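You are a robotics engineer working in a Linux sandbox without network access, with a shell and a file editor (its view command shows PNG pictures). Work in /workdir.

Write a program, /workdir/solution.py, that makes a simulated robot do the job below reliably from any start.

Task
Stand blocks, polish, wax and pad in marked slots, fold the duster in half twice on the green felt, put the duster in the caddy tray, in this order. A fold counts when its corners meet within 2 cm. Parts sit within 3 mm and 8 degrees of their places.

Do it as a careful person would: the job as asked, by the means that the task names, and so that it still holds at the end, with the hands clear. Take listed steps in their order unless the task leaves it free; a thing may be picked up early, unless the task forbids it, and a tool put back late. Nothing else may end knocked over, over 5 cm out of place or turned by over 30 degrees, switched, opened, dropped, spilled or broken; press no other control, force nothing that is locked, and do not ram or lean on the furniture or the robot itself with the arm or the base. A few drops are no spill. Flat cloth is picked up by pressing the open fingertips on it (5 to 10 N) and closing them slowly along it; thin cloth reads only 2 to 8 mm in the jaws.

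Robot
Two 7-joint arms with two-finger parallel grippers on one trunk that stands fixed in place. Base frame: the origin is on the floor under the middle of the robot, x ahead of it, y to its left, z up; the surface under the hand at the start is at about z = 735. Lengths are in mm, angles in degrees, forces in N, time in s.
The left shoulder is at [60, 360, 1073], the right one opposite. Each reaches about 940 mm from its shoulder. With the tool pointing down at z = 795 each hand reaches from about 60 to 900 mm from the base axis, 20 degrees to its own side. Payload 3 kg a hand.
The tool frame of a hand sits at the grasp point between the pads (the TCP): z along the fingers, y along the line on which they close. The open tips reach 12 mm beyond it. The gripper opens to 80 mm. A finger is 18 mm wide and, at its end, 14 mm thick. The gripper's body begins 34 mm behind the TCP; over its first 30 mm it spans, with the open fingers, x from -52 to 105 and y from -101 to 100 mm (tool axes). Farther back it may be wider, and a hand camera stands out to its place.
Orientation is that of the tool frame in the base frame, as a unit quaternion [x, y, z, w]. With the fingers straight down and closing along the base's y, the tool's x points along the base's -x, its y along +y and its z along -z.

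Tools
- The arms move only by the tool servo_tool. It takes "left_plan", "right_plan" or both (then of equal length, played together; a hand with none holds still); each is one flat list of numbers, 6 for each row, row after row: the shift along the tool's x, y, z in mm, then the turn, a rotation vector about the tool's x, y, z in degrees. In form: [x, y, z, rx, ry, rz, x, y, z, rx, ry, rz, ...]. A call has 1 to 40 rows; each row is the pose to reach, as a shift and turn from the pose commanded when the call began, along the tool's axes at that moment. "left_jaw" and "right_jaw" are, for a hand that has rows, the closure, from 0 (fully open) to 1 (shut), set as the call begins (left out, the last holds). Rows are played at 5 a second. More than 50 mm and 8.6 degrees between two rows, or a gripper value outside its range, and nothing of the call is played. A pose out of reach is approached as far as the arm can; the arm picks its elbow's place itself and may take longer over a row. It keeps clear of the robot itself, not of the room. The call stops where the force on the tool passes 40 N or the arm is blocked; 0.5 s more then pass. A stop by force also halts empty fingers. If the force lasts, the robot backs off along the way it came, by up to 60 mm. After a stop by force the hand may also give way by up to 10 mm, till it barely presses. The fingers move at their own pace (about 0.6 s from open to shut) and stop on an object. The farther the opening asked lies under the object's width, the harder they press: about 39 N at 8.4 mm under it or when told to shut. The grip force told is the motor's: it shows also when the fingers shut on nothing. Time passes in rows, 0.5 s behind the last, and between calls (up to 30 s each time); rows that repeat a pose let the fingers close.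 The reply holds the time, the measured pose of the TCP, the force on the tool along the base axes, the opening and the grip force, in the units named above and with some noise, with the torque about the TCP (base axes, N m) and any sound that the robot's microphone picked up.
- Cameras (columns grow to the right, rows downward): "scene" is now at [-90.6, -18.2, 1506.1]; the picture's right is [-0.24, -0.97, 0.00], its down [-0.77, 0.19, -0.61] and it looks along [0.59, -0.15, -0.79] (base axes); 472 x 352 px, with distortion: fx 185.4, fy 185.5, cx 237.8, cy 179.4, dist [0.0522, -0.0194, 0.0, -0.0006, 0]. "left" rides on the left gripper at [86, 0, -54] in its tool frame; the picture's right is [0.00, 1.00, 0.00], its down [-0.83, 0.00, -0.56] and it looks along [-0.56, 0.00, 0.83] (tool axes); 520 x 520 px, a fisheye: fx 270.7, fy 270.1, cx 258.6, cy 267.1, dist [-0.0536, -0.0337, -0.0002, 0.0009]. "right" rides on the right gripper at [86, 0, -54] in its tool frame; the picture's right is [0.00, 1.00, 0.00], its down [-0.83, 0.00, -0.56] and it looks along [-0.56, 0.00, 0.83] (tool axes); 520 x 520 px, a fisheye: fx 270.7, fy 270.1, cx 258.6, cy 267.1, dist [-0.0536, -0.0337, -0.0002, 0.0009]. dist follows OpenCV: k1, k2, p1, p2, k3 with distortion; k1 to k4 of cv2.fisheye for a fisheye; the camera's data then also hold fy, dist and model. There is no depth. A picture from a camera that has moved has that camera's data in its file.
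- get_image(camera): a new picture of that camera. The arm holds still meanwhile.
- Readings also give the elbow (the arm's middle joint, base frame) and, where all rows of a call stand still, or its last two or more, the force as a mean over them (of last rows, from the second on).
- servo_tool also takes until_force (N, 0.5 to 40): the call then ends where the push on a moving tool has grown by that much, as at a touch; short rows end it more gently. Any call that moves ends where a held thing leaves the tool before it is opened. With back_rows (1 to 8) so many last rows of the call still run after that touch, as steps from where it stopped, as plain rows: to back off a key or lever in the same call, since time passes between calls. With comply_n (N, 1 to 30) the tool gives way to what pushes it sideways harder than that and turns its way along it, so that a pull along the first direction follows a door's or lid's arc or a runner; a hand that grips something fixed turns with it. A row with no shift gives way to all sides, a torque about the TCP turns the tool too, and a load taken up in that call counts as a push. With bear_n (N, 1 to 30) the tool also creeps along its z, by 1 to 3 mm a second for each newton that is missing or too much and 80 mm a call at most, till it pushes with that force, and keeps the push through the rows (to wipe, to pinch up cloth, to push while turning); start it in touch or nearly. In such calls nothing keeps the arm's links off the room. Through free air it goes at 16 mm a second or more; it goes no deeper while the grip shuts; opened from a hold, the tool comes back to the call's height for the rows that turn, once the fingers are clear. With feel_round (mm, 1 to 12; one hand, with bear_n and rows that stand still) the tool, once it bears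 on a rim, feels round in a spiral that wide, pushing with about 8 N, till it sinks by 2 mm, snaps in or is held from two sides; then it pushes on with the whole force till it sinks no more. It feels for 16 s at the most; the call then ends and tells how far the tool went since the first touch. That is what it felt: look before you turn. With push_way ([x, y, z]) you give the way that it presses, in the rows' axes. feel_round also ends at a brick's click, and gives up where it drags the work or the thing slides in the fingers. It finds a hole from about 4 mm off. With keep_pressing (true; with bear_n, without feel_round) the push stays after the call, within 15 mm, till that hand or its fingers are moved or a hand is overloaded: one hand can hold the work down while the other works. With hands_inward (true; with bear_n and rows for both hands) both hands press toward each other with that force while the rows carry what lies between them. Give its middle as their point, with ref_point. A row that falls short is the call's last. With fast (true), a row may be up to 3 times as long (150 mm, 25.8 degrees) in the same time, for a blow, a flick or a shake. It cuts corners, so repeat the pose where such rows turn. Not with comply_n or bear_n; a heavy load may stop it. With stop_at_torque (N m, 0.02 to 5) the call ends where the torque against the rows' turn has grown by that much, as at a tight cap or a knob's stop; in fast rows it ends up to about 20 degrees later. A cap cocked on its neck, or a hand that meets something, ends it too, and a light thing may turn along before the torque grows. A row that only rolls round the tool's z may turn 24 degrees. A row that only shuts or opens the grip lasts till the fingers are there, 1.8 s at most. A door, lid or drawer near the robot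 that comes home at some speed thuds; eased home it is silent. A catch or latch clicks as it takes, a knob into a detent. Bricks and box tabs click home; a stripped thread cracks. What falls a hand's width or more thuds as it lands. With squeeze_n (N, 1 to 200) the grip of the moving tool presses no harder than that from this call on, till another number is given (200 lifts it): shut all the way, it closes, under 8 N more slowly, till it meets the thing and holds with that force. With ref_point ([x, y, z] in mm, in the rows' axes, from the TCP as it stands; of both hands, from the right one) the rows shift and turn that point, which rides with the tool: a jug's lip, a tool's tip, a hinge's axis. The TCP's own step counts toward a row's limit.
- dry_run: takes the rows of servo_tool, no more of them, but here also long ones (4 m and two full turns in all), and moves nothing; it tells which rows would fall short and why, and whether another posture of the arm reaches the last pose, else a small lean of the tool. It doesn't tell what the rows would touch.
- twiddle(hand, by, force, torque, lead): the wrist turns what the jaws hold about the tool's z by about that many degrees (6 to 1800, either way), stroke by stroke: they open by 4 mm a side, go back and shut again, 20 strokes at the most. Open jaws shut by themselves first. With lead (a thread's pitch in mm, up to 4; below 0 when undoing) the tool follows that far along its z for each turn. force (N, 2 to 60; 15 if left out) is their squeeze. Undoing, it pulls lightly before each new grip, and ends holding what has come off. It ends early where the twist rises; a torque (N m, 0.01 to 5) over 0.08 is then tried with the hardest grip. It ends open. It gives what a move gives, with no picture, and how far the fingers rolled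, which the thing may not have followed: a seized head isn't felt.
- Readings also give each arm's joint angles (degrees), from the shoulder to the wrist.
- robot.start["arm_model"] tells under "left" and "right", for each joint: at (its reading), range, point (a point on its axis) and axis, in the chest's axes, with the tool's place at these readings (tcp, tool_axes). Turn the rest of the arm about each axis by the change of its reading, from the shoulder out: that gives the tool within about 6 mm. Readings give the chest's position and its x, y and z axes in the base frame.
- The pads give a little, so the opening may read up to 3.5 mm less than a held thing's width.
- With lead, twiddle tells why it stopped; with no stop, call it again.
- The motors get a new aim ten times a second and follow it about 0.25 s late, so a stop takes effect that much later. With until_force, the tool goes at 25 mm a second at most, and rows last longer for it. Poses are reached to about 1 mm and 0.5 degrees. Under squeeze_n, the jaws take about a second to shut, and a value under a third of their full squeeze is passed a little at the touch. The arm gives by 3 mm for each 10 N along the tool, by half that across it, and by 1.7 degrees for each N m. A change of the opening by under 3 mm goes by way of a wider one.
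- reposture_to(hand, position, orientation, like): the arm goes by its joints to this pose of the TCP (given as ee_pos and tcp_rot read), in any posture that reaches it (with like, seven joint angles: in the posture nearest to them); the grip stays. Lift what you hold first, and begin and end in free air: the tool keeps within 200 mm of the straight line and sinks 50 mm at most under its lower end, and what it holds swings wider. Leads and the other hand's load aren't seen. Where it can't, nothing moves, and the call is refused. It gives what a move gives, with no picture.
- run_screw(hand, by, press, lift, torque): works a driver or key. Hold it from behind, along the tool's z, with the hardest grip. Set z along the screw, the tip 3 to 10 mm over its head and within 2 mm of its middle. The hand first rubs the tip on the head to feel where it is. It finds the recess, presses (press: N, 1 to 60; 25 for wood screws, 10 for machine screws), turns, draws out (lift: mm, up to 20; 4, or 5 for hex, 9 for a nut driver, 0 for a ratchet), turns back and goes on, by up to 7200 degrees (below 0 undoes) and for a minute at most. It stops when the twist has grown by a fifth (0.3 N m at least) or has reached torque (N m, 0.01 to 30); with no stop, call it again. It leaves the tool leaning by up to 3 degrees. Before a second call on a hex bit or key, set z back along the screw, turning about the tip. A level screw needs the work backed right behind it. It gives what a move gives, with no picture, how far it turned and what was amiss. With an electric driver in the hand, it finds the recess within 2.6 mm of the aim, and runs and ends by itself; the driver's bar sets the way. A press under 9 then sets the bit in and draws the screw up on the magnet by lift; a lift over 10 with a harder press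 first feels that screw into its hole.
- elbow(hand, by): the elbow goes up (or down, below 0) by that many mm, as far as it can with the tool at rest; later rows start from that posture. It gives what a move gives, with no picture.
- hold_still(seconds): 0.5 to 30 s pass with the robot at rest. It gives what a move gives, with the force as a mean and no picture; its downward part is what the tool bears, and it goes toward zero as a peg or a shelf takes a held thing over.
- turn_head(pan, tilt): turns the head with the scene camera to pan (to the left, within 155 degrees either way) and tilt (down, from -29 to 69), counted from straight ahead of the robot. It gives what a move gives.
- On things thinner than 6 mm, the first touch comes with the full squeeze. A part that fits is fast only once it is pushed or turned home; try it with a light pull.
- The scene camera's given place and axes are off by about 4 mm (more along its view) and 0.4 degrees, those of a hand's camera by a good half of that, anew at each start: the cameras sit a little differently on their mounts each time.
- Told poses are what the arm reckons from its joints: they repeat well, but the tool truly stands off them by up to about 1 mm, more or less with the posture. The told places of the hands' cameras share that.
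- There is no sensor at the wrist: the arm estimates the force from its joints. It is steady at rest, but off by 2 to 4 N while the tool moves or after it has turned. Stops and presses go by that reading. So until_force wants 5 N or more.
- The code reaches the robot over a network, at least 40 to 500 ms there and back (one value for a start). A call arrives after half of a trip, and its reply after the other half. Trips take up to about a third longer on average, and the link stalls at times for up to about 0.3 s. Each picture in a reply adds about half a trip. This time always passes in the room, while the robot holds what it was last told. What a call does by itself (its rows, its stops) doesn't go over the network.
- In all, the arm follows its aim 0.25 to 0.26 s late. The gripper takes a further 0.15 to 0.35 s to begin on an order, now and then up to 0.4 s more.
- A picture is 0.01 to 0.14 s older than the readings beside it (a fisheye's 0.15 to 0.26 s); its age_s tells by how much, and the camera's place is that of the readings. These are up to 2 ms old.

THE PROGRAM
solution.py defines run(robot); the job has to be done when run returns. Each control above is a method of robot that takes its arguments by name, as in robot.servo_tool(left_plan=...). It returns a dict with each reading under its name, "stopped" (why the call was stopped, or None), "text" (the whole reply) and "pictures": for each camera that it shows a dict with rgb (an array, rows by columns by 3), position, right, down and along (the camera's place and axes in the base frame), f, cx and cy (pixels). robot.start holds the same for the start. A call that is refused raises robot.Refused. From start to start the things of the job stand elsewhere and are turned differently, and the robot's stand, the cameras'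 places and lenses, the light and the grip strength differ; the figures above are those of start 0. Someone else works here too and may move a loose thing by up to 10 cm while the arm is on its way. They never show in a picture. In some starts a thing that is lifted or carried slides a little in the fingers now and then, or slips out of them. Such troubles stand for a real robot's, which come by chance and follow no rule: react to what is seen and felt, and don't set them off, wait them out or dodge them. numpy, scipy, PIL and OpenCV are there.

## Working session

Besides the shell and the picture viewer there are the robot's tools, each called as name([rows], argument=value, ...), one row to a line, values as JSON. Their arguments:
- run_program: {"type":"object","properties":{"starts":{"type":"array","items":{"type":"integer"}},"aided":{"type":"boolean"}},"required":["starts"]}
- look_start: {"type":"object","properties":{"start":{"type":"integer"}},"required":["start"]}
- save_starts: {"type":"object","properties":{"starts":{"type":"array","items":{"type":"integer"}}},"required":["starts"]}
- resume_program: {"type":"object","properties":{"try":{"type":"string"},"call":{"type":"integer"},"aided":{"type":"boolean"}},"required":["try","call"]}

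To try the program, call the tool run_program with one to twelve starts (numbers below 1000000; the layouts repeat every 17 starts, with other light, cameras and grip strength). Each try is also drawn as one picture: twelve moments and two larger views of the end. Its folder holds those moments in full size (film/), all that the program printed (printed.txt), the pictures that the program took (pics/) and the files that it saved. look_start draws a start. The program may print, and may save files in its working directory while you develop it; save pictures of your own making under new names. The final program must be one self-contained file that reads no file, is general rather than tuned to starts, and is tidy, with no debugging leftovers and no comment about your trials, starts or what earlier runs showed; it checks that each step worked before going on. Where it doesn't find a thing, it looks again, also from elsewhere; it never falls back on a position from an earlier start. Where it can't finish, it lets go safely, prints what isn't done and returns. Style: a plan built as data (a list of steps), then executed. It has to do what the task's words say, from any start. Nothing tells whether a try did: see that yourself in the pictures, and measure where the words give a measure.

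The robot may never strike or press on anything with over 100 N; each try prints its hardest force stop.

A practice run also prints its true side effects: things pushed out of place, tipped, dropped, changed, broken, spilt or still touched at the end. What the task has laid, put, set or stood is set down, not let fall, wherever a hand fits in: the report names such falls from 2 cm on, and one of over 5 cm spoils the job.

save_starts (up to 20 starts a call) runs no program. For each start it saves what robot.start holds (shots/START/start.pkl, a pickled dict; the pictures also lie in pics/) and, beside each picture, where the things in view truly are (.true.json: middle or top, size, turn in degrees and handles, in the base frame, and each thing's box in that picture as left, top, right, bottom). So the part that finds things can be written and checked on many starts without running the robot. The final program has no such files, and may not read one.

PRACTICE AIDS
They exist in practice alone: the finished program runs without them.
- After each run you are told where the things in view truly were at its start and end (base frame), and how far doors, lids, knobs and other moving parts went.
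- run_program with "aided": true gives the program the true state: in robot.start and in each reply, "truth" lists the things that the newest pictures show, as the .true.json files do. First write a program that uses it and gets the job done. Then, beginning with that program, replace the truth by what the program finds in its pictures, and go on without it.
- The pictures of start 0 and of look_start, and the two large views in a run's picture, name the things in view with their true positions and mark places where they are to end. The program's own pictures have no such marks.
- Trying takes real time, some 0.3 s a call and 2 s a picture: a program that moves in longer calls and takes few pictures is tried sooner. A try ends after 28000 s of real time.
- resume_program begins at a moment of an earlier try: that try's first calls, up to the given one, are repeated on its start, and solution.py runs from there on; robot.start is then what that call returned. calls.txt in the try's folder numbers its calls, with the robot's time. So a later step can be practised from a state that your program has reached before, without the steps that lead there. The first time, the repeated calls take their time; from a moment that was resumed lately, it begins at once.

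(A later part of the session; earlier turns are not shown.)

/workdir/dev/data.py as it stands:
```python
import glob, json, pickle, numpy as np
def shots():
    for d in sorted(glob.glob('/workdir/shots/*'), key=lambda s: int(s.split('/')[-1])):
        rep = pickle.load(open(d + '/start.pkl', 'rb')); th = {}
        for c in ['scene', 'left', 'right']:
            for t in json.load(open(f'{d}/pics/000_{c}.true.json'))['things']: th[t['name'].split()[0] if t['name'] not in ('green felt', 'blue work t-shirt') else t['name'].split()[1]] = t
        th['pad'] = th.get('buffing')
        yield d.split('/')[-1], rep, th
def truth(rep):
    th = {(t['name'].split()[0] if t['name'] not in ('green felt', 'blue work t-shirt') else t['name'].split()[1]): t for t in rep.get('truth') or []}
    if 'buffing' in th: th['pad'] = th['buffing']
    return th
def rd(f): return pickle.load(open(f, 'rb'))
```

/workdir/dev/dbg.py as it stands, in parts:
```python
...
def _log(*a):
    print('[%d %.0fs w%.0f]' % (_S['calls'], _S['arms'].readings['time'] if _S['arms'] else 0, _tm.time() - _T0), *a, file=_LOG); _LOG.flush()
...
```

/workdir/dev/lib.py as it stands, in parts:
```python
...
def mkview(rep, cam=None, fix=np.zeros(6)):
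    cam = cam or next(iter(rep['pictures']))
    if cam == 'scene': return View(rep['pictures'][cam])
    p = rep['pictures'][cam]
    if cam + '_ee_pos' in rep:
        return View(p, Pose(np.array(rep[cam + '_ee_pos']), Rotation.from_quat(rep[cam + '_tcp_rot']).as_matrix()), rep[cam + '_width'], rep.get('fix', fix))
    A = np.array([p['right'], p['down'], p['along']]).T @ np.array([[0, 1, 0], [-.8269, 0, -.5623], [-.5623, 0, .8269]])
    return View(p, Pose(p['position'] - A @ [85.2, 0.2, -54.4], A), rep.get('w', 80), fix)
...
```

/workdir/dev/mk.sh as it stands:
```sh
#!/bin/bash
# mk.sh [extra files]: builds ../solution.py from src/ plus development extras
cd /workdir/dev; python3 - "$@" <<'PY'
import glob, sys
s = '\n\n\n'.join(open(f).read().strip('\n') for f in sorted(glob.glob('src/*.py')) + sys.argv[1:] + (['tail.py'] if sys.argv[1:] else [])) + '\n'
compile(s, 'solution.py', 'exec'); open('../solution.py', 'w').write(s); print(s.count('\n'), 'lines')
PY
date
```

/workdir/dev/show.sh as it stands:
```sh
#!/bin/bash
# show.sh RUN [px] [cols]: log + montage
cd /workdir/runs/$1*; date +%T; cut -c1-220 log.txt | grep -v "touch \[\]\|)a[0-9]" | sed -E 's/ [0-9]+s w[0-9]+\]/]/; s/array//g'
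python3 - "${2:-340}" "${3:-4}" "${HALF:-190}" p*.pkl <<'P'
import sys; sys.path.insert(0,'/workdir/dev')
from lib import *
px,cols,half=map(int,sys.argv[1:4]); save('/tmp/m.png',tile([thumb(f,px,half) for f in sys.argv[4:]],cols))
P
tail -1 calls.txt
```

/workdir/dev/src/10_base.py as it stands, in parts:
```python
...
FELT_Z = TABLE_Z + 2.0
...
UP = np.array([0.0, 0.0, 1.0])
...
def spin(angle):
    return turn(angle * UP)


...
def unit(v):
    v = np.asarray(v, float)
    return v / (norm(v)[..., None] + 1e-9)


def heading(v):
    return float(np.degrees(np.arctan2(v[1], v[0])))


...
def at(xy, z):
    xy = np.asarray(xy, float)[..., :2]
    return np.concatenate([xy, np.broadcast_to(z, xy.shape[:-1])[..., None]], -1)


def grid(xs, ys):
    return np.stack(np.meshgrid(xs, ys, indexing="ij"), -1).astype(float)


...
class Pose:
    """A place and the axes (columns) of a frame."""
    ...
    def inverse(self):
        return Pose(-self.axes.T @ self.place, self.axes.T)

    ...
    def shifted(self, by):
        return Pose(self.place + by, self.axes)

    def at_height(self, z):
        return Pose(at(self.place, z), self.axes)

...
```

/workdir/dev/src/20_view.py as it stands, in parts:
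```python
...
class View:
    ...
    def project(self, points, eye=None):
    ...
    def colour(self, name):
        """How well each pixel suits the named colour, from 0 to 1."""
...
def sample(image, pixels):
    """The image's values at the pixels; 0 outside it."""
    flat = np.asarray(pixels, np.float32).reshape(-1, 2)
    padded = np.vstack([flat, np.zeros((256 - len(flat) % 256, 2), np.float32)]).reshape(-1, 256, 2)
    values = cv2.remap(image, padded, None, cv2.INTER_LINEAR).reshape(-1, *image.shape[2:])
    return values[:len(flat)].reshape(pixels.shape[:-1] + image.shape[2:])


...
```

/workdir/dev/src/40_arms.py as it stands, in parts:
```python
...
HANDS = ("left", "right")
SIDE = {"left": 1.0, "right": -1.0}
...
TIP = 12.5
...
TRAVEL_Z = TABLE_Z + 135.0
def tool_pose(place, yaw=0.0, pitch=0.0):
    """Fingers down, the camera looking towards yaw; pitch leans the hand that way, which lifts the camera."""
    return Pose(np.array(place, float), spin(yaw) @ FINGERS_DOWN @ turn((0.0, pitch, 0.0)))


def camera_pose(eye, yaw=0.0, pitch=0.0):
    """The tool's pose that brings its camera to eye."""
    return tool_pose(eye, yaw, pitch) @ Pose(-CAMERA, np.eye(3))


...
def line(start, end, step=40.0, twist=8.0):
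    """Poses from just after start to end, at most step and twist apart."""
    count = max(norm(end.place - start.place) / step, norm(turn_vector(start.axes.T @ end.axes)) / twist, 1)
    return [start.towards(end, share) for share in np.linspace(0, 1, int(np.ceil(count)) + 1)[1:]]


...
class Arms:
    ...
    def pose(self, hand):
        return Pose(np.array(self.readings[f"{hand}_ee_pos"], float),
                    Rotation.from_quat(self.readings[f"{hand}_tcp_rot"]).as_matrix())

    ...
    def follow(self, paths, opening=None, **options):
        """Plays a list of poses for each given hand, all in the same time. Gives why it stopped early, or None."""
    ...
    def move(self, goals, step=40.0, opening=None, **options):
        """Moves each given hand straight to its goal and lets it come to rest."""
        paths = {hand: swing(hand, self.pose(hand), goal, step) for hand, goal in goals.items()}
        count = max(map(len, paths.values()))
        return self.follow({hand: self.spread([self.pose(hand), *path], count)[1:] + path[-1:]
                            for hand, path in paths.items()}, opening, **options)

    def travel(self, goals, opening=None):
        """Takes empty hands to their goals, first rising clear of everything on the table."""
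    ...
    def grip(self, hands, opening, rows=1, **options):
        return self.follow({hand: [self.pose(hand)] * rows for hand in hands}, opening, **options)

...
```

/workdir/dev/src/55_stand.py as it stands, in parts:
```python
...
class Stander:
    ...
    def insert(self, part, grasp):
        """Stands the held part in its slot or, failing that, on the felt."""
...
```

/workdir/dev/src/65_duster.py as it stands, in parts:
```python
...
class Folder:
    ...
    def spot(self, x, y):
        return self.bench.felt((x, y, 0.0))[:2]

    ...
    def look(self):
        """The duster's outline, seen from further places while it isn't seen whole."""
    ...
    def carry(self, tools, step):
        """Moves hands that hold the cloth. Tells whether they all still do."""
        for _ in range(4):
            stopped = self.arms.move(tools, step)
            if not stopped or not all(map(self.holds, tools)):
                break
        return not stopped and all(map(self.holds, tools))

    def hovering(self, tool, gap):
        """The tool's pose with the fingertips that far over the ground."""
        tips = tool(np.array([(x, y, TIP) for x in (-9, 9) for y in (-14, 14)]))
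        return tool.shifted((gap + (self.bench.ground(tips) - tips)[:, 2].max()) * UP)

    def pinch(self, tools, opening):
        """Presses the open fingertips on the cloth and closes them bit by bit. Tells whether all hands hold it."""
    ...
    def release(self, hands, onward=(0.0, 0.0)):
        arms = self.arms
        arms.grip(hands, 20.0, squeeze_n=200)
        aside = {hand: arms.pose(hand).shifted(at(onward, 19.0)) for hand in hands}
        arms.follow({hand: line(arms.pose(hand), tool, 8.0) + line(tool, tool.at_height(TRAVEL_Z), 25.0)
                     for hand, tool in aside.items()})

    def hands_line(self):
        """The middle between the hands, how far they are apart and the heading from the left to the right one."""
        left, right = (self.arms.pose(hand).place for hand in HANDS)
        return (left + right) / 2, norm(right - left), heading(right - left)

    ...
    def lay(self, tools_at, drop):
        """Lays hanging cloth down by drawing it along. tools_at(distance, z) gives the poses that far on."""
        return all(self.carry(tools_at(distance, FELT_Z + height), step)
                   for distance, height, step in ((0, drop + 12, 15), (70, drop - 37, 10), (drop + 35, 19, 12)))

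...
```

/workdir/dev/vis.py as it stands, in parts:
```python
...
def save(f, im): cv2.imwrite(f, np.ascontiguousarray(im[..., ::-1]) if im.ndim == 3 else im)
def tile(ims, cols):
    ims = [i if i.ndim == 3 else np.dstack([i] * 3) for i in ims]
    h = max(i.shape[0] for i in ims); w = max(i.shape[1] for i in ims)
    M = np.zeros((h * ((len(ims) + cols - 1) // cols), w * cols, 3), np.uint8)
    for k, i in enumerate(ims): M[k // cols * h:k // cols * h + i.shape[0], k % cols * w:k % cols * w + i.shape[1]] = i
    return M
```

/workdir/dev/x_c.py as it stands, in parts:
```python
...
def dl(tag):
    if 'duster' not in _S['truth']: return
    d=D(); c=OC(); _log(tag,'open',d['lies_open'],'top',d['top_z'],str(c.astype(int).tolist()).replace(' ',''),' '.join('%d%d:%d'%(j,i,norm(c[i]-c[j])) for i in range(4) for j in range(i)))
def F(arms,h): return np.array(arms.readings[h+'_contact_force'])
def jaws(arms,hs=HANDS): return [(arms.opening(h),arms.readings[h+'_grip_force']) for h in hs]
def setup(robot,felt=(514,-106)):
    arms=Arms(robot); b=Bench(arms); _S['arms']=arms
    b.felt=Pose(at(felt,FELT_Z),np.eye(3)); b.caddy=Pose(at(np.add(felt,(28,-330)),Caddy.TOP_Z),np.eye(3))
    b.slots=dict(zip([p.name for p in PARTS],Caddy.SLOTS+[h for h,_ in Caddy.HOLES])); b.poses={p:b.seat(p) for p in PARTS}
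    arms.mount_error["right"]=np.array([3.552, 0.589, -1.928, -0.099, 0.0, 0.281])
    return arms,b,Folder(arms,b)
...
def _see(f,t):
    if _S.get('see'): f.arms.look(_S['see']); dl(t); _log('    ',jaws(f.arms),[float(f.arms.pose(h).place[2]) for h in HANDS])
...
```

```bash
cd /workdir/dev; cat lib.py; cat tail.py; cat ed.py; cat crop.py; cd ../runs; cat 046*/log.txt | cut -c1-220; cat 047*/log.txt | cut -c1-220; nproc
```

```text
import glob as _g
for _f in sorted(_g.glob('/workdir/dev/src/*.py')): exec(compile(open(_f).read(), _f, 'exec'))
from data import *
from vis import save, tile
np.set_printoptions(suppress=True, precision=2, linewidth=200)
def mkview(rep, cam=None, fix=np.zeros(6)):
    cam = cam or next(iter(rep['pictures']))
    if cam == 'scene': return View(rep['pictures'][cam])
    p = rep['pictures'][cam]
    if cam + '_ee_pos' in rep:
        return View(p, Pose(np.array(rep[cam + '_ee_pos']), Rotation.from_quat(rep[cam + '_tcp_rot']).as_matrix()), rep[cam + '_width'], rep.get('fix', fix))
    A = np.array([p['right'], p['down'], p['along']]).T @ np.array([[0, 1, 0], [-.8269, 0, -.5623], [-.5623, 0, .8269]])
    return View(p, Pose(p['position'] - A @ [85.2, 0.2, -54.4], A), rep.get('w', 80), fix)
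def draw(view, pts, im=None, col=(255, 0, 255), k=2):
    im = cv2.resize(view.rgb, None, fx=k, fy=k, interpolation=cv2.INTER_CUBIC) if im is None else im
    for u, v in view.project(pts): cv2.circle(im, (int(round((u + .5) * k - .5)), int(round((v + .5) * k - .5))), 1, col, -1)
    return im
def thumb(f,px=340,half=190,tag=None):
    r=rd(f); v=mkview(r); t=truth(r).get('duster') if r.get('truth') else None
    if 'view_from' in f:
        c=np.array(t['centre'][:2]) if t else v.eye.place[:2]+(20,0)
        g=np.linspace(half,-half,px); im=sample(v.rgb,v.project(at(c+grid(g,g),FELT_Z+3))).copy()
        for i,k in enumerate(t['own_corners'] if t else []):
            k=np.array(k); k=v.eye.place+(k-v.eye.place)*(FELT_Z+3-v.eye.place[2])/(k[2]-v.eye.place[2])
            q=((half-(k[:2]-c))/(2*half)*(px-1))[::-1].round().astype(int); cv2.circle(im,tuple(map(int,q)),2,(255,0,0),-1); cv2.putText(im,str(i),(int(q[0])+4,int(q[1])),0,.4,(255,0,0))
    elif '_see' in f: im=cv2.resize(v.rgb[250:450,160:360],(px,px),interpolation=cv2.INTER_CUBIC)
    else: im=cv2.resize(v.rgb[70:450,70:450],(px,px),interpolation=cv2.INTER_AREA)
    cv2.putText(im,tag or f.split('/')[-1][1:4],(2,11),0,.42,(255,255,255)); return im
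_run = run
def run(robot):
    import traceback
    try: _run(robot)
    except Exception as e:
        _log(traceback.format_exc()); print('CRASH', repr(e)[:200], traceback.extract_tb(e.__traceback__)[-1][1:3])
class Ed:
    def __init__(s,p): s.p='/workdir/dev/'+p; s.s=open(s.p).read()
    def rep(s,a,b):
        assert s.s.count(a)==1,(s.s.count(a),a)
        s.s=s.s.replace(a,b); open(s.p,'w').write(s.s); return s
    def cut(s,a,b,new):
        i=s.s.index(a); j=s.s.index(b,i) if b else len(s.s)
        s.s=s.s[:i]+new+s.s[j:]; open(s.p,'w').write(s.s); return s
#!/usr/bin/env python3
"""crop.py cols x y w h outw files"""
import sys; sys.path.insert(0,'/workdir/dev')
from lib import *
cols,x,y,w,h,ow=map(int,sys.argv[1:7]); ims=[]
for f in sys.argv[7:]:
    im=cv2.resize(mkview(rd(f)).rgb[y:y+h,x:x+w],(ow,ow*h//w),interpolation=cv2.INTER_CUBIC); cv2.putText(im,f.split('/')[-1][1:4],(2,12),0,.45,(255,255,255)); ims.append(im)
save('/tmp/m.png',tile(ims,cols))
[3 582s w5] look 0.86 open 0.82 top 753.0 [[419,-242,738],[592,-212,740],[623,77,742],[388,47,738]] 01:175 02:378 12:290 03:290 13:329 23:236
[3 582s w5]    (418,-242)a92/1.0 (650,-226)a93/1.0 (650,73)a66/0.5 (385,47)a88/1.0
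[14 610s w59] pinch True ([(1.8, 36.6), (1.6, 37.0)], [array([532.,  49., 752.]), array([ 563., -228.,  752.])])
[16 614s w77] hung open 0.09 top 923.0 [[383,-219,778],[414,-217,778],[416,73,777],[403,72,777]] 01:31 02:293 12:290 03:291 13:289 23:13
[16 614s w77] [(1.8, 37.3), (1.6, 37.6)] [array([ 0.8,  1. , -2.1]), array([0. , 0.7, 0.2])]
[19 623s w101] lay True [(1.8, 37.5), (1.6, 37.4)]
[24 634s w117] look 0.53 open 0.5 top 749.0 [[456,-223,741],[462,-219,739],[457,74,738],[457,73,738]] 01:7 02:297 12:293 03:296 13:292 23:1
[24 634s w117]    (454,-224)a91/1.0 (604,-227)a84/1.0 (604,75)a83/1.0 (454,74)a89/1.0
[24 634s w117] [457.8 -74.8] [590.2 -76.1]
[32 653s w161] crest open 0.48 top 758.0 [[457,-213,739],[468,-220,739],[461,73,738],[457,60,738]] 01:13 02:286 12:293 03:273 13:280 23:13
[32 653s w161]      [(21.8, 0.1), (20.6, 2.2)] [750.8, 753.1]
[35 657s w180] eased open 0.48 top 758.0 [[456,-213,739],[468,-220,739],[461,74,738],[458,60,738]] 01:13 02:287 12:294 03:273 13:280 23:14
[35 657s w180]      [(22.0, 0.1), (20.4, 1.4)] [751.2, 753.6]
[38 661s w201] shut open 0.46 top 762.0 [[452,-203,739],[469,-219,739],[468,73,738],[461,55,738]] 01:23 02:276 12:292 03:258 13:274 23:19
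[38 661s w201]      [(1.6, 36.8), (3.8, 36.8)] [751.1, 753.5]
[38 661s w201] pinch True ([(1.6, 36.8), (3.8, 36.8)], [array([457., -74., 751.]), array([589., -78., 754.])])
[39 666s w228]    stop:  ['left hand out of reach, approached as far as the arm can: row 10 (row 10: the arm would meet the other arm; short by 11.0 mm and 0.0 degrees)'] [ 457. -113.  873.] 1.6/37N [ 591. -117.  885.] 3
[40 666s w231] hung open 0.22 top 880.0 [[460,-147,738],[497,-175,739],[510,-45,738],[468,-69,738]] 01:46 02:113 12:130 03:78 13:109 23:48
[40 666s w231] [(1.6, 36.8), (3.6, 36.9)] [array([ 3.4,  2.5, -3. ]), array([-4.6,  0.6, -3.4])]
[41 669s w238]    stop:  ['left hand out of reach, approached as far as the arm can: row 4 (row 4: the arm would meet the other arm; short by 5.0 mm and 0.0 degrees)'] [ 456. -162.  888.] 1.6/37N [ 590. -168.  892.] 3.4/
[43 675s w261] lay True [(1.6, 37.1), (3.2, 36.9)]
[48 690s w283] look 0.32 open 0.3 top 779.0 [[458,-131,739],[515,-160,739],[551,-81,738],[464,-132,738]] 01:63 02:105 12:86 03:6 13:58 23:100
[48 690s w283]    (456,-132)a92/1.0 (517,-159)a113/0.6 (623,-134)a158/0.0 (643,-112)a106/0.5 (601,8)a115/0.5 (454,15)a89/1.0
[8 649s w119] 17 open 0.49 top 749.0 [[456,-221,741],[462,-219,739],[457,73,738],[454,63,738]] 01:6 02:294 12:292 03:284 13:282 23:10
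[8 649s w119]      [(19.8, 0.0), (16.8, 0.0)] [985.6, 750.7]
[13 656s w135] shut open 0.47 top 754.0 [[447,-212,740],[462,-219,739],[457,73,738],[449,55,738]] 01:16 02:285 12:292 03:267 13:274 23:19
[13 656s w135]      [(19.8, 0.1), (1.8, 36.8)] [985.6, 750.8]
[13 656s w135] sweep [(1.8, 36.8)] [array([481.8, -74.9, 750.8])]
[22 675s w184] crest open 0.48 top 757.0 [[448,-209,739],[463,-219,739],[458,72,738],[451,54,738]] 01:18 02:281 12:291 03:263 13:273 23:19
[22 675s w184]      [(20.8, 1.4), (1.8, 37.1)] [753.1, 754.1]
[26 681s w206] shut open 0.48 top 756.0 [[448,-209,739],[463,-219,739],[458,72,738],[452,55,738]] 01:18 02:281 12:291 03:264 13:274 23:18
[26 681s w206]      [(0.0, 28.4), (1.8, 36.8)] [754.4, 754.1]
[26 681s w206] pinch False ([(0.0, 28.4)], [array([587., -75., 754.])])
2
```

```bash
cd /workdir/dev; cat > x_e.py <<'E'
def edge_tool(p,inward,pitch):
    "tool whose lower fingertip edge is over p"
    t=tool_pose(at(p,0),heading(inward),pitch); return t.shifted(-at(t.axes@(9,0,TIP),0))
def down(f,tools,opening,bear):
    arms=f.arms
    arms.move({h:f.hovering(t,25) for h,t in tools.items()},30,opening,squeeze_n=200)
    arms.move({h:f.hovering(t,6) for h,t in tools.items()},12); arms.grip(tools,None,4,bear_n=bear)
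def run(robot):
    arms,b,f=setup(robot); a=np.array([455,-74.8]); b=np.array([601,-76.]); u=unit(b-a)
    _S['see']='right'
    A=edge_tool(a+6*u,u,-22); H=edge_tool(b-45*u,-u,-15); B=edge_tool(b-7*u,-u,-10)
    arms.travel({'right':A.at_height(TRAVEL_Z-40),'left':H.at_height(TRAVEL_Z-40)},44)
    arms.move({'right':f.hovering(A,25)},30); _see(f,'before')
    down(f,{'left':H},44,4)
    arms.follow({'left':line(arms.pose('left'),arms.pose('left').shifted(at(18*u,0)),3)},bear_n=4,keep_pressing=True)
    _see(f,'back')
    down(f,{'right':A},44,6); arms.grip(['right'],None,2,bear_n=6,keep_pressing=True); _see(f,'down')
    arms.move({'left':arms.pose('left').shifted(20*UP)},10); _see(f,'free')
    down(f,{'left':B},44,6)
    for w in (36,29,22): arms.grip(HANDS,w,bear_n=6)
    _see(f,'crest'); _S['see']='left'; _see(f,'crest')
    arms.move({h:arms.pose(h).shifted(4*UP) for h in HANDS})
    for w in (5,0): arms.grip(HANDS,w)
    _see(f,'shut'); _S['see']='right'; _see(f,'shut')
    if not all(map(f.holds,HANDS)): return
    mid,gap,ax=f.hands_line(); base=Pose(at(mid,FELT_Z+15),spin(ax))
    rel={h:(base.inverse@arms.pose(h)).shifted((-SIDE[h]*1.5,0,0)) for h in HANDS}
    T=lambda p,z,ax: {h:Pose(at(p,z),spin(ax))@r for h,r in rel.items()}
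    if not f.carry(T(mid,FELT_Z+170,ax+30),15): return
    if not f.carry(T(f.spot(-105,25),FELT_Z+175,-90),15): return
    arms.look('left'); arms.look('right'); dl('hung'); _log(jaws(arms),[F(arms,h) for h in HANDS])
    f.lay(lambda d,z: T(f.spot(d-105,25),z,-90),145); dl('laid'); f.release(HANDS,(35,0)); f.look()
E
./mk.sh dbg.py x_c.py x_e.py
```

```text
1840 lines
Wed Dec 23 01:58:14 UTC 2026
```

resume_program(try="046_start1", call=297, aided=true)

```text
start 1: the program ran to its end; ended at 694 s after 33 calls; force stops 1, the hardest at 51 N; side effects: duster is still touched; picture: runs/048_start1/film.png
truly, at the start (base frame, mm): purple sanding block middle [453.0, 259.0, 765.0], turned 79.0 degrees; red sanding block middle [464.0, 142.0, 765.0], turned 8.0 degrees; orange sanding block middle [413.0, -77.0, 767.0], turned -95.0 degrees; green sanding block middle [396.0, 45.0, 767.0], turned -146.0 degrees; blue sanding block middle [422.0, -21.0, 767.0], turned 113.0 degrees; polish bottle middle [375.0, 228.0, 782.0], turned 15.0 degrees; wax tin middle [539.0, 147.0, 762.0], turned 169.0 degrees; buffing pad middle [395.0, 139.0, 773.0], turned -69.0 degrees; duster middle [753.0, 128.0, 753.0], its own corners [[717.0, 229.0, 738.0], [801.0, 218.0, 747.0], [753.0, 29.0, 736.0], [654.0, 111.0, 736.0]], 25% lying open; green felt top [514.0, -106.0, 737.0], turned 90.0 degrees; caddy tray top [626.0, -436.0, 741.0], turned -90.0 degrees; finishing caddy middle [542.0, -436.0, 752.0], turned -90.0 degrees
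truly, at the end (base frame, mm): purple sanding block middle [392.0, -342.0, 773.0], turned 90.0 degrees; red sanding block middle [392.0, -389.0, 773.0], turned -90.0 degrees; orange sanding block middle [392.0, -436.0, 773.0], turned -90.0 degrees; green sanding block middle [392.0, -483.0, 773.0], turned -90.0 degrees; blue sanding block middle [392.0, -530.0, 773.0], turned 90.0 degrees; polish bottle middle [471.0, -358.0, 790.0], turned 12.0 degrees; wax tin middle [471.0, -436.0, 770.0], turned 169.0 degrees; buffing pad middle [472.0, -514.0, 781.0], turned -77.0 degrees; duster middle [538.0, -75.0, 740.0], its own corners [[476.0, -217.0, 740.0], [471.0, -216.0, 739.0], [475.0, 72.0, 738.0], [481.0, 66.0, 739.0]], 47% lying open; green felt top [514.0, -106.0, 737.0], turned 90.0 degrees; finishing caddy middle [542.0, -436.0, 752.0], turned -90.0 degrees
```

```bash
cd /workdir/dev; ./show.sh 048 300 4
```

```text
02:01:13
[1]    stop: row 20 (right hand): the force on the tool passed its limit at 51 N (the readings are from after the stop) (hand on the other arm) [] [524.  41. 859.] 43.8/0N [496. -96. 866.] 44.0/0N
[3] unwind (right) -> None [-2.7, -22.3, 2.7, 149.3, 1.2, 53.0, -0.9]
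[5] unwind (left) -> None [-2.9, -22.6, 2.8, 149.4, 1.5, 53.3, -1.4]
[8] before open 0.5 top 749.0 [[456,-223,741],[462,-219,739],[457,74,738],[457,73,738]] 01:7 02:297 12:293 03:296 13:292 23:1
[8]      [(43.8, 0.0), (44.0, 0.1)] [828.3, 777.2]
[13] back open 0.49 top 753.0 [[465,-218,740],[463,-216,739],[466,69,738],[468,67,739]] 01:3 02:287 12:285 03:285 13:283 23:3
[13]      [(43.8, 0.1), (44.0, 0.1)] [752.4, 777.5]
[18] down open 0.49 top 753.0 [[466,-217,740],[463,-216,739],[467,69,738],[469,67,739]] 01:3 02:286 12:285 03:284 13:283 23:3
[18]      [(43.8, 0.1), (44.0, 0.1)] [752.6, 756.7]
[20] free open 0.49 top 751.0 [[466,-217,740],[463,-216,739],[467,69,738],[469,67,739]] 01:3 02:286 12:285 03:284 13:283 23:3
[20]      [(43.8, 0.1), (44.0, 0.0)] [770.2, 756.1]
[27] crest open 0.48 top 752.0 [[473,-218,740],[469,-216,739],[475,72,738],[481,66,739]] 01:4 02:290 12:288 03:284 13:282 23:8
[27]      [(21.6, 0.0), (22.0, 0.1)] [751.9, 753.9]
[28] crest open 0.48 top 752.0 [[473,-218,740],[469,-216,739],[475,72,738],[481,66,739]] 01:4 02:290 12:288 03:284 13:282 23:8
[28]      [(21.6, 0.0), (22.0, 0.1)] [751.9, 753.9]
[32] shut open 0.47 top 759.0 [[476,-217,740],[471,-216,739],[475,72,738],[481,66,739]] 01:5 02:289 12:288 03:283 13:282 23:8
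[32]      [(1.8, 37.0), (0.0, 29.2)] [752.8, 757.3]
[33] shut open 0.47 top 759.0 [[476,-217,740],[471,-216,739],[475,72,738],[481,66,739]] 01:5 02:289 12:288 03:283 13:282 23:8
[33]      [(1.8, 37.0), (0.0, 29.2)] [752.8, 757.3]
330 694.0 s get_image
```

View /tmp/m.png

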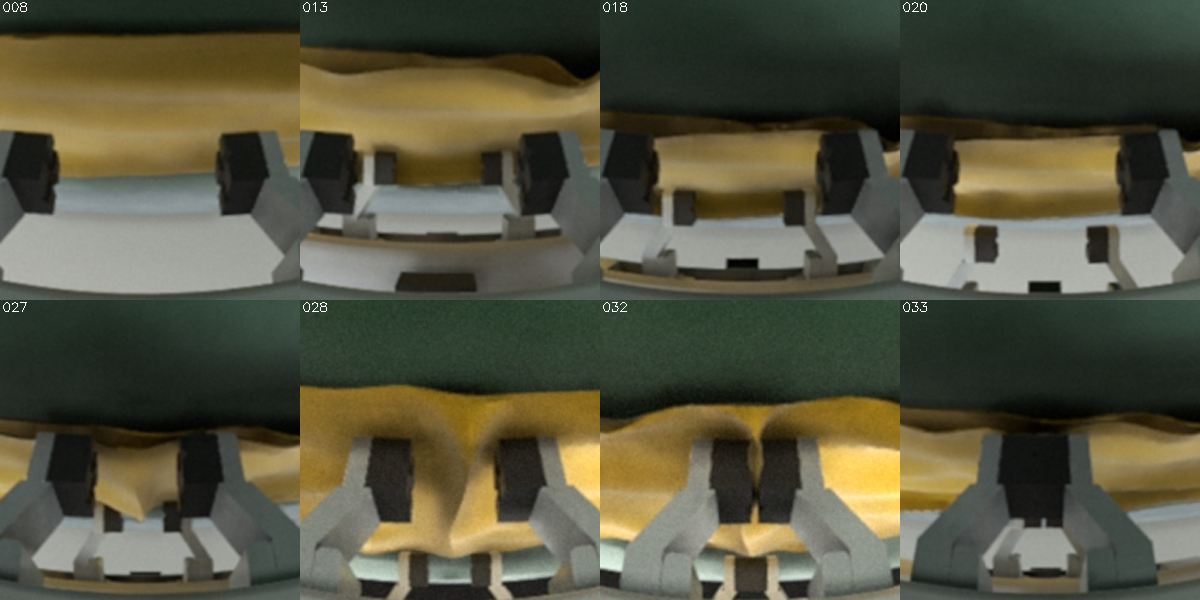

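```bash
cd /workdir/dev
sed -n 1,125p src/20_view.py; python3 - <<'P'
import sys; sys.path.insert(0,'/workdir/dev')
from lib import *
import glob
ims=[]
for n in ('008','013','020'):
    f=glob.glob('/workdir/runs/048*/p%s*'%n)[0]; v=mkview(rd(f))
    pts=at(grid(np.linspace(520,440,240),np.linspace(-15,-135,360)),FELT_Z+1.5)
    im=sample(v.rgb,v.project(pts)).copy()
    for x in (450,460,470,480): cv2.line(im,(0,int((520-x)*3)),(12,int((520-x)*3)),(255,255,255))
    ims.append(im)
    p=v.project(at(np.c_[np.arange(450,490,2.),np.full(20,-75)],FELT_Z+1.5))
    print(n,sample(v.colour('yellow'),p).round(1)); print(sample(v.rgb,p)[:,0])
save('/tmp/m.png',tile(ims,3))
P
```

```text
# ---------------------------------------------------------------- pictures

# name: hue, hue tolerance, lowest and highest saturation
COLOURS = {
    "purple": (268, 20, 0.34, 1.0), "red": (2, 10, 0.58, 1.0), "orange": (28, 7, 0.67, 1.0),
    "green": (126, 18, 0.47, 1.0), "blue": (216, 14, 0.44, 1.0), "pink": (346, 20, 0.25, 0.52),
    "yellow": (47, 10, 0.52, 1.0), "wood": (33, 9, 0.33, 0.68), "felt": (138, 28, 0.20, 0.62),
}
FINGER = [(x, y, z) for z, half, ys in ((14, 11, (-1, 16)), (-6, 12, (-1, 20)), (-22, 14, (2, 28)), (-36, 14, (2, 28)))
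          for x in (-half, half) for y in ys]


class View:
    """One picture, with the means to look up points of the room in it."""

    def __init__(self, picture, tool=None, opening=0.0, mount_error=np.zeros(6)):
        self.rgb = np.asarray(picture["rgb"])
        self.lens = np.asarray(picture["dist"], float)
        self.fisheye = picture["model"] == "fisheye"
        self.focal = np.array([picture["f"], picture["fy"]])
        self.middle = np.array([picture["cx"], picture["cy"]])
        self.told = Pose(np.array(picture["position"], float),
                         np.array([picture["right"], picture["down"], picture["along"]], float).T)
        self.tool, self.opening = tool, opening
        self.eye = self.remounted(mount_error)
        self.colours = {}

    def remounted(self, mount_error):
        return self.told.nudged(mount_error, self.told.axes)

    def project(self, points, eye=None):
        local = (eye or self.eye).inverse(points)
        k = self.lens
        if self.fisheye:
            off = norm(local[..., :2]) + 1e-9
            angle = np.minimum(np.arctan2(off, local[..., 2]), 1.3)
            flat = local[..., :2] * (angle * np.polyval([*k[3::-1], 1.0], angle ** 2) / off)[..., None]
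        else:
            flat = local[..., :2] / np.maximum(local[..., 2:], 1.0)
            flat = flat * np.polyval([k[4], k[1], k[0], 1.0], np.minimum(norm(flat) ** 2, 3.0))[..., None]
        return flat * self.focal + self.middle

    def silhouette(self, points):
        mask = np.zeros(self.rgb.shape[:2], np.uint8)
        cv2.fillConvexPoly(mask, cv2.convexHull(self.project(points).round().astype(np.int32)), 1)
        return mask

    @cached_property
    def field(self):
        """1 in the picture, 0 on the lens's rim and on the body of the camera's own hand."""
        rows, columns = self.rgb.shape[:2]
        mask = np.ones((rows, columns), np.uint8)
        if self.fisheye:
            mask[norm(grid(np.arange(rows), np.arange(columns)) - self.middle[::-1]) > 0.955 * self.focal[0]] = 0
        if self.tool:
            brow = self.project(self.tool([(22, y, -29) for y in range(-200, 201, 10)]))
            cv2.fillPoly(mask, [np.vstack([brow, (2 * columns, rows), (-columns, rows)]).astype(np.int32)], 0)
        return cv2.erode(mask, np.ones((5, 5), np.uint8), borderValue=0).astype(np.float32)

    @cached_property
    def clear(self):
        """Like field, but also 0 on the fingers."""
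        mask = self.field.copy()
        for side in (-1, 1) if self.tool else ():
            finger = self.silhouette(self.tool(np.add(FINGER, (0, self.opening / 2, 0)) * (1, side, 1)))
            mask[cv2.dilate(finger, np.ones((5, 5), np.uint8)) > 0] = 0
        return mask

    def clear_of(self, things):
        """Like clear, but also 0 on the things, each given by points of its surface."""
        mask = self.clear.copy()
        for points in things:
            mask[cv2.dilate(self.silhouette(points), np.ones((7, 7), np.uint8)) > 0] = 0
        return mask

    @cached_property
    def hsv(self):
        """Hue, saturation and brightness, with the colour cast of the greyish things taken out."""
        smooth = cv2.GaussianBlur(self.rgb.astype(np.float32) / 255, (0, 0), 0.9)
        _, saturation, value = cv2.split(cv2.cvtColor(smooth, cv2.COLOR_RGB2HSV))
        grey = smooth[(saturation < 0.22) & (value > 0.15) & (value < 0.92)].sum(0, dtype=float) + 1.0
        return cv2.split(cv2.cvtColor(smooth * (grey.mean() / grey).astype(np.float32), cv2.COLOR_RGB2HSV))

    def colour(self, name):
        """How well each pixel suits the named colour, from 0 to 1."""
        if name not in self.colours:
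            hue, saturation, value = self.hsv
            if name in COLOURS:
                middle, spread, low, high = COLOURS[name]
                suits = (ramp(abs(wrap(hue - middle)), spread + 3, spread - 2) * ramp(value, 0.04, 0.08)
                         * ramp(saturation, low - 0.05, low + 0.04) * ramp(saturation, high + 0.06, high - 0.03))
            elif name.startswith("printed "):
                middle, spread = COLOURS[name.split()[1]][:2]
                tinted = ramp(abs(wrap(hue - middle)), spread + 6, spread) * ramp(saturation, 0.08, 0.2)
                suits = np.maximum(tinted, 0.6 * self.colour("white"))
            else:
                shade = value / (cv2.dilate(value, np.ones((31, 31), np.uint8)) + 1e-3)
                if name == "black":
                    suits = ramp(shade, 0.62, 0.45) * ramp(saturation, 0.45, 0.3)
                else:
                    suits = ramp(shade, 0.25, 0.4) * ramp(saturation, 0.32, 0.2)
            self.colours[name] = suits.astype(np.float32)
        return self.colours[name]

    @cached_property
    def tones(self):
        """Brightness and two colour differences, on a scale on which steps count alike in light and shade."""
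        logs = np.log(cv2.GaussianBlur(self.rgb.astype(np.float32), (0, 0), 0.7) + 25.0)
        return logs @ np.array([[0.3, 0.5, 0.2], [1.0, -1.0, 0.0], [-0.45, -0.45, 0.9]], np.float32).T

    @cached_property
    def edges(self):
        """Edge strength (up to 1) times the cosine and the sine of twice the edge normal's angle."""
        du, dv = (cv2.Sobel(self.tones, cv2.CV_32F, *order, scale=1 / 8) for order in ((1, 0), (0, 1)))
        doubled = cv2.GaussianBlur(np.dstack([(du * du - dv * dv).sum(2), (2 * du * dv).sum(2)]), (0, 0), 0.8)
        return (doubled / (norm(doubled)[..., None] + 0.03 ** 2)).astype(np.float32)


def sample(image, pixels):
    """The image's values at the pixels; 0 outside it."""
    flat = np.asarray(pixels, np.float32).reshape(-1, 2)
    padded = np.vstack([flat, np.zeros((256 - len(flat) % 256, 2), np.float32)]).reshape(-1, 256, 2)
    values = cv2.remap(image, padded, None, cv2.INTER_LINEAR).reshape(-1, *image.shape[2:])
    return values[:len(flat)].reshape(pixels.shape[:-1] + image.shape[2:])

008 [0.  0.  0.  1.  1.  0.7 0.7 0.7 0.6 0.7 0.8 0.9 1.  1.  1.  1.  1.  0.8 0.8 0.7]
[ 20  12  10  42  86  96  97  96  95  95  94  93  93  93  94  97 100 108 114 119]
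013 [0.  0.  0.  0.  0.  0.  0.  0.  0.  1.  0.5 0.3 0.4 0.4 0.3 0.4 0.4 0.4 0.4 0.5]
[ 31  31  31  28  25  20  15  11  10  29  61  68  71  91 106 111 114 121 133 139]
020 [0.  0.  0.  0.  0.  0.  0.  0.  0.2 1.  0.9 0.7 0.3 0.1 0.  0.  0.  0.  0.  0. ]
[ 31  32  34  32  29  22  20  16  13  28  63  63  56  50  52  84 122 141 143 144]
```

View /tmp/m.png

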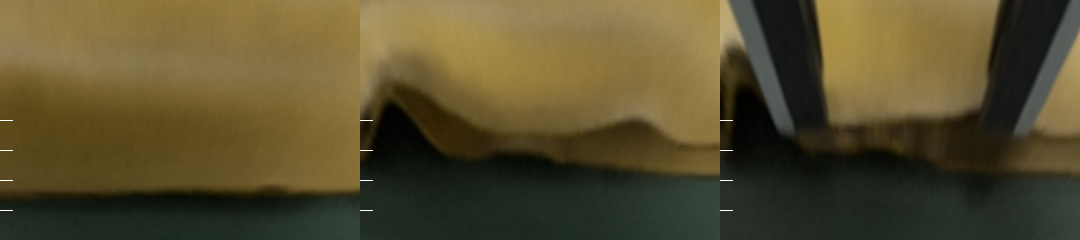

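```bash
cd /workdir/dev; cat >> x_c.py <<'E'
def edge_tool(p,inward,pitch):
    "tool whose lower fingertip edge is over p"
    t=tool_pose(at(p,0),heading(inward),pitch); return t.shifted(-at(t.axes@(9,0,TIP),0))
def down(f,tools,opening,bear):
    arms=f.arms
    arms.move({h:f.hovering(t,25) for h,t in tools.items()},30,opening,squeeze_n=200)
    arms.move({h:f.hovering(t,6) for h,t in tools.items()},12); arms.grip(tools,None,4,bear_n=bear)
E
cat > x_e.py <<'E'
def run(robot):
    arms,b,f=setup(robot); a=np.array([455,-74.8]); b=np.array([601,-76.]); u=unit(b-a)
    arms.travel({'right':camera_pose((340,-100,900),8,30)},80)
    if not f.pinch({'left':tool_pose(at(b-11*u,0),heading(-u),0)},44): return
    arms.look('right'); dl('pinched'); p=arms.pose('left')
    for d,z in ((0,10),(15,10),(30,10),(50,10),(75,10),(75,40),(85,70)):
        f.carry({'left':p.shifted(at(d*u,z))},8); arms.look('right'); dl((d,z))
E
./mk.sh dbg.py x_c.py x_e.py
```

```text
1822 lines
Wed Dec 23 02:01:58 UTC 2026
```

resume_program(try="046_start1", call=297, aided=true)

```text
start 1: the program ran to its end; ended at 676 s after 16 calls; force stops 0; side effects: none; picture: runs/049_start1/film.png
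truly, at the start (base frame, mm): purple sanding block middle [453.0, 259.0, 765.0], turned 79.0 degrees; red sanding block middle [464.0, 142.0, 765.0], turned 8.0 degrees; orange sanding block middle [413.0, -77.0, 767.0], turned -95.0 degrees; green sanding block middle [396.0, 45.0, 767.0], turned -146.0 degrees; blue sanding block middle [422.0, -21.0, 767.0], turned 113.0 degrees; polish bottle middle [375.0, 228.0, 782.0], turned 15.0 degrees; wax tin middle [539.0, 147.0, 762.0], turned 169.0 degrees; buffing pad middle [395.0, 139.0, 773.0], turned -69.0 degrees; duster middle [753.0, 128.0, 753.0], its own corners [[717.0, 229.0, 738.0], [801.0, 218.0, 747.0], [753.0, 29.0, 736.0], [654.0, 111.0, 736.0]], 25% lying open; green felt top [514.0, -106.0, 737.0], turned 90.0 degrees; caddy tray top [626.0, -436.0, 741.0], turned -90.0 degrees; finishing caddy middle [542.0, -436.0, 752.0], turned -90.0 degrees
truly, at the end (base frame, mm): purple sanding block middle [392.0, -342.0, 773.0], turned 90.0 degrees; red sanding block middle [392.0, -389.0, 773.0], turned -90.0 degrees; orange sanding block middle [392.0, -436.0, 773.0], turned -90.0 degrees; green sanding block middle [392.0, -483.0, 773.0], turned -90.0 degrees; blue sanding block middle [392.0, -530.0, 773.0], turned 90.0 degrees; polish bottle middle [471.0, -358.0, 790.0], turned 12.0 degrees; wax tin middle [471.0, -436.0, 770.0], turned 169.0 degrees; buffing pad middle [472.0, -514.0, 781.0], turned -77.0 degrees; duster middle [526.0, -75.0, 739.0], its own corners [[456.0, -223.0, 741.0], [462.0, -219.0, 739.0], [457.0, 74.0, 738.0], [457.0, 73.0, 738.0]], 50% lying open; green felt top [514.0, -106.0, 737.0], turned 90.0 degrees; caddy tray top [626.0, -436.0, 741.0], turned -90.0 degrees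; finishing caddy middle [542.0, -436.0, 752.0], turned -90.0 degrees
```

```bash
cd /workdir/dev; ./show.sh 049 300 4; python3 crop.py 4 110 170 300 220 300 ../runs/049*/p*.pkl
```

```text
02:03:00
[2]    stop:  ['left hand out of reach, approached as far as the arm can: row 19 (row 19: the arm would meet the other arm; short by 14.0 mm and 5.0 degrees)'] [563.   1. 888.] 43.8/0N
[3]    stop:  ['left hand out of reach, approached as far as the arm can: row 1 (row 1: the arm would meet the other arm; short by 4.0 mm and 0.0 degrees)'] [563.   2. 923.] 43.8/0N
[4] unwind (left) -> None [-2.8, -22.6, 2.8, 149.4, 1.2, 53.2, -1.0]
[5]    stop:  ['left hand out of reach, approached as far as the arm can: row 20 (row 20: the arm would meet the other arm; short by 17.0 mm and 6.0 degrees)'] [569.  -4. 896.] 43.8/0N
[6]    stop:  ['left hand out of reach, approached as far as the arm can: row 1 (row 1: the arm would meet the other arm; short by 11.0 mm and 0.0 degrees)'] [569.  -3. 922.] 43.8/0N
[7] unwind (left) -> None [-2.7, -22.4, 2.5, 149.3, 1.4, 53.1, -1.0]
[8]    stop:  ['left hand out of reach, approached as far as the arm can: row 20 (row 20: the arm would meet the other arm; short by 18.0 mm and 6.0 degrees)'] [566.  -4. 818.] 43.8/0N
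[9]    stop:  ['left hand out of reach, approached as far as the arm can: row 1 (row 1: the arm would meet the other arm; short by 10.0 mm and 3.0 degrees)'] [566.  -5. 818.] 43.8/0N
[16] pinch False ([(0.0, 28.4)], [([566.,  -5., 806.])])
313 675.5 s servo_toolTraceback (most recent call last):
  File "<stdin>", line 3, in <module>
  File "/workdir/dev/lib.py", line 19, in thumb
    r=rd(f); v=mkview(r); t=truth(r).get('duster') if r.get('truth') else None
  File "/workdir/dev/data.py", line 13, in rd
    def rd(f): return pickle.load(open(f, 'rb'))
                                  ~~~~^^^^^^^^^
FileNotFoundError: [Errno 2] No such file or directory: 'p*.pkl'
Traceback (most recent call last):
  File "/workdir/dev/crop.py", line 7, in <module>
    im=cv2.resize(mkview(rd(f)).rgb[y:y+h,x:x+w],(ow,ow*h//w),interpolation=cv2.INTER_CUBIC); cv2.putText(im,f.split('/')[-1][1:4],(2,12),0,.45,(255,255,255)); ims.append(im)
                         ~~^^^
  File "/workdir/dev/data.py", line 13, in rd
    def rd(f): return pickle.load(open(f, 'rb'))
                                  ~~~~^^^^^^^^^
FileNotFoundError: [Errno 2] No such file or directory: '../runs/049*/p*.pkl'
```

View /tmp/m.png

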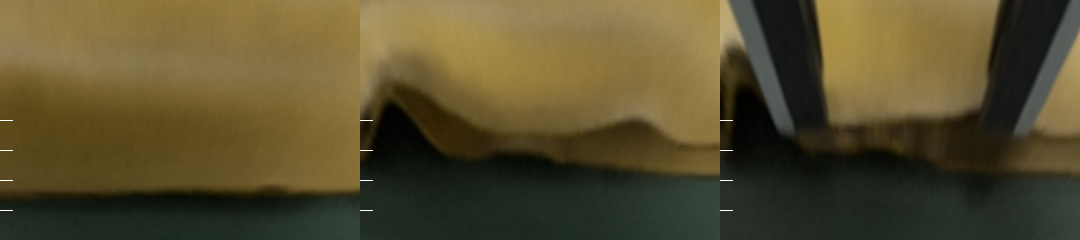

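```bash
cd /workdir/dev; cat > x_e.py <<'E'
def run(robot):
    arms,b,f=setup(robot); a=np.array([455,-74.8]); b=np.array([601,-76.]); u=unit(b-a)
    arms.travel({'right':tool_pose((400,-300,900),0,0)},80)
    if not f.pinch({'left':tool_pose(at(b-11*u,0),heading(-u),-10)},44): return
    arms.travel({'right':tool_pose((420,-75,880),0,-8)},80); r=tool_pose((435,-75,800),0,-12); arms.move({'right':r})
    arms.look('right'); dl('pinched'); p=arms.pose('left')
    for d,z in ((0,10),(15,10),(30,10),(50,10),(75,10),(75,40),(85,70)):
        f.carry({'left':p.shifted(at(d*u,z))},8); arms.move({'right':r.shifted(at(d*u,0))}); arms.look('right'); dl((d,z))
E
./mk.sh dbg.py x_c.py x_e.py
```

```text
1823 lines
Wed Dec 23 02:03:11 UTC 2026
```

resume_program(try="046_start1", call=297, aided=true)

```text
start 1: the program ran to its end; ended at 702 s after 40 calls; force stops 0; side effects: duster is still touched; picture: runs/050_start1/film.png
truly, at the start (base frame, mm): purple sanding block middle [453.0, 259.0, 765.0], turned 79.0 degrees; red sanding block middle [464.0, 142.0, 765.0], turned 8.0 degrees; orange sanding block middle [413.0, -77.0, 767.0], turned -95.0 degrees; green sanding block middle [396.0, 45.0, 767.0], turned -146.0 degrees; blue sanding block middle [422.0, -21.0, 767.0], turned 113.0 degrees; polish bottle middle [375.0, 228.0, 782.0], turned 15.0 degrees; wax tin middle [539.0, 147.0, 762.0], turned 169.0 degrees; buffing pad middle [395.0, 139.0, 773.0], turned -69.0 degrees; duster middle [753.0, 128.0, 753.0], its own corners [[717.0, 229.0, 738.0], [801.0, 218.0, 747.0], [753.0, 29.0, 736.0], [654.0, 111.0, 736.0]], 25% lying open; green felt top [514.0, -106.0, 737.0], turned 90.0 degrees; caddy tray top [626.0, -436.0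, 741.0], turned -90.0 degrees; finishing caddy middle [542.0, -436.0, 752.0], turned -90.0 degrees
truly, at the end (base frame, mm): purple sanding block middle [392.0, -342.0, 773.0], turned 90.0 degrees; red sanding block middle [392.0, -389.0, 773.0], turned -90.0 degrees; orange sanding block middle [392.0, -436.0, 773.0], turned -90.0 degrees; green sanding block middle [392.0, -483.0, 773.0], turned -90.0 degrees; blue sanding block middle [392.0, -530.0, 773.0], turned 90.0 degrees; polish bottle middle [471.0, -358.0, 790.0], turned 12.0 degrees; wax tin middle [471.0, -436.0, 770.0], turned 169.0 degrees; buffing pad middle [472.0, -514.0, 781.0], turned -77.0 degrees; duster middle [622.0, -76.0, 759.0], its own corners [[553.0, -182.0, 740.0], [554.0, -184.0, 739.0], [557.0, 44.0, 738.0], [561.0, 37.0, 739.0]], 38% lying open; green felt top [514.0, -106.0, 737.0], turned 90.0 degrees; caddy tray top [626.0, -436.0, 741.0], turned -90.0 degrees; finishing caddy middle [542.0, -436.0, 752.0], turned -90.0 degrees
```

```bash
cd /workdir/dev; ./show.sh 050 300 4; python3 crop.py 3 40 170 440 250 400 ../runs/050*/p*.pkl
```

```text
02:06:38
[11] pinch True ([(1.6, 36.7)], [([589., -75., 754.])])
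[12]    stop:  ['right hand out of reach, approached as far as the arm can: row 5 (row 5: the arm would meet the other arm; short by 5.0 mm and 0.0 degrees)'] [ 416. -117.  884.] 80.0/0N
[13]    stop:  ['right hand out of reach, approached as far as the arm can: row 1 (row 1: the arm would meet the other arm; short by 24.0 mm and 0.0 degrees)'] [ 416. -117.  890.] 80.0/0N
[14] unwind (right) -> None [-2.9, -22.5, 2.8, 149.3, 1.5, 53.2, -1.2]
[15]    stop:  ['right hand out of reach, approached as far as the arm can: row 7 (row 7: the arm would meet the other arm; short by 28.0 mm and 1.0 degrees)'] [ 428. -135.  910.] 80.0/0N
[16]    stop:  ['right hand out of reach, approached as far as the arm can: row 1 (row 1: the arm would meet the other arm; short by 32.0 mm and 0.0 degrees)'] [ 428. -135.  910.] 80.0/0N
[17] unwind (right) -> None [-3.8, -22.4, 3.8, 149.3, 1.8, 53.1, -1.1]
[19] pinched open 0.48 top 758.0 [[470,-219,740],[471,-219,739],[467,72,738],[471,66,739]] 01:1 02:291 12:291 03:285 13:285 23:7
[22] (0, 10) open 0.48 top 765.0 [[470,-219,740],[471,-218,739],[468,71,738],[472,66,739]] 01:1 02:290 12:289 03:285 13:284 23:6
[25] (15, 10) open 0.47 top 766.0 [[477,-212,740],[478,-213,739],[476,66,738],[480,60,739]] 01:1 02:278 12:279 03:272 13:273 23:7
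[28] (30, 10) open 0.46 top 766.0 [[485,-205,740],[486,-206,739],[486,60,738],[490,55,739]] 01:1 02:265 12:266 03:260 13:261 23:6
[31] (50, 10) open 0.46 top 767.0 [[499,-200,740],[500,-201,739],[504,57,738],[508,53,739]] 01:1 02:257 12:258 03:253 13:254 23:5
[33]    stop:  ['right hand out of reach, approached as far as the arm can: row 1 (row 1: the arm would meet the other arm; short by 7.0 mm and 0.0 degrees)'] [502. -76. 800.] 80.0/0N
[34] (75, 10) open 0.46 top 769.0 [[522,-197,740],[523,-198,739],[527,56,738],[532,51,739]] 01:1 02:253 12:254 03:248 13:249 23:7
[37] (75, 40) open 0.43 top 795.0 [[531,-196,740],[532,-197,739],[536,55,738],[541,49,739]] 01:1 02:251 12:252 03:245 13:246 23:7
[40] (85, 70) open 0.38 top 825.0 [[553,-182,740],[554,-184,739],[557,44,738],[561,37,739]] 01:2 02:226 12:228 03:219 13:221 23:8
337 701.4 s get_image
```

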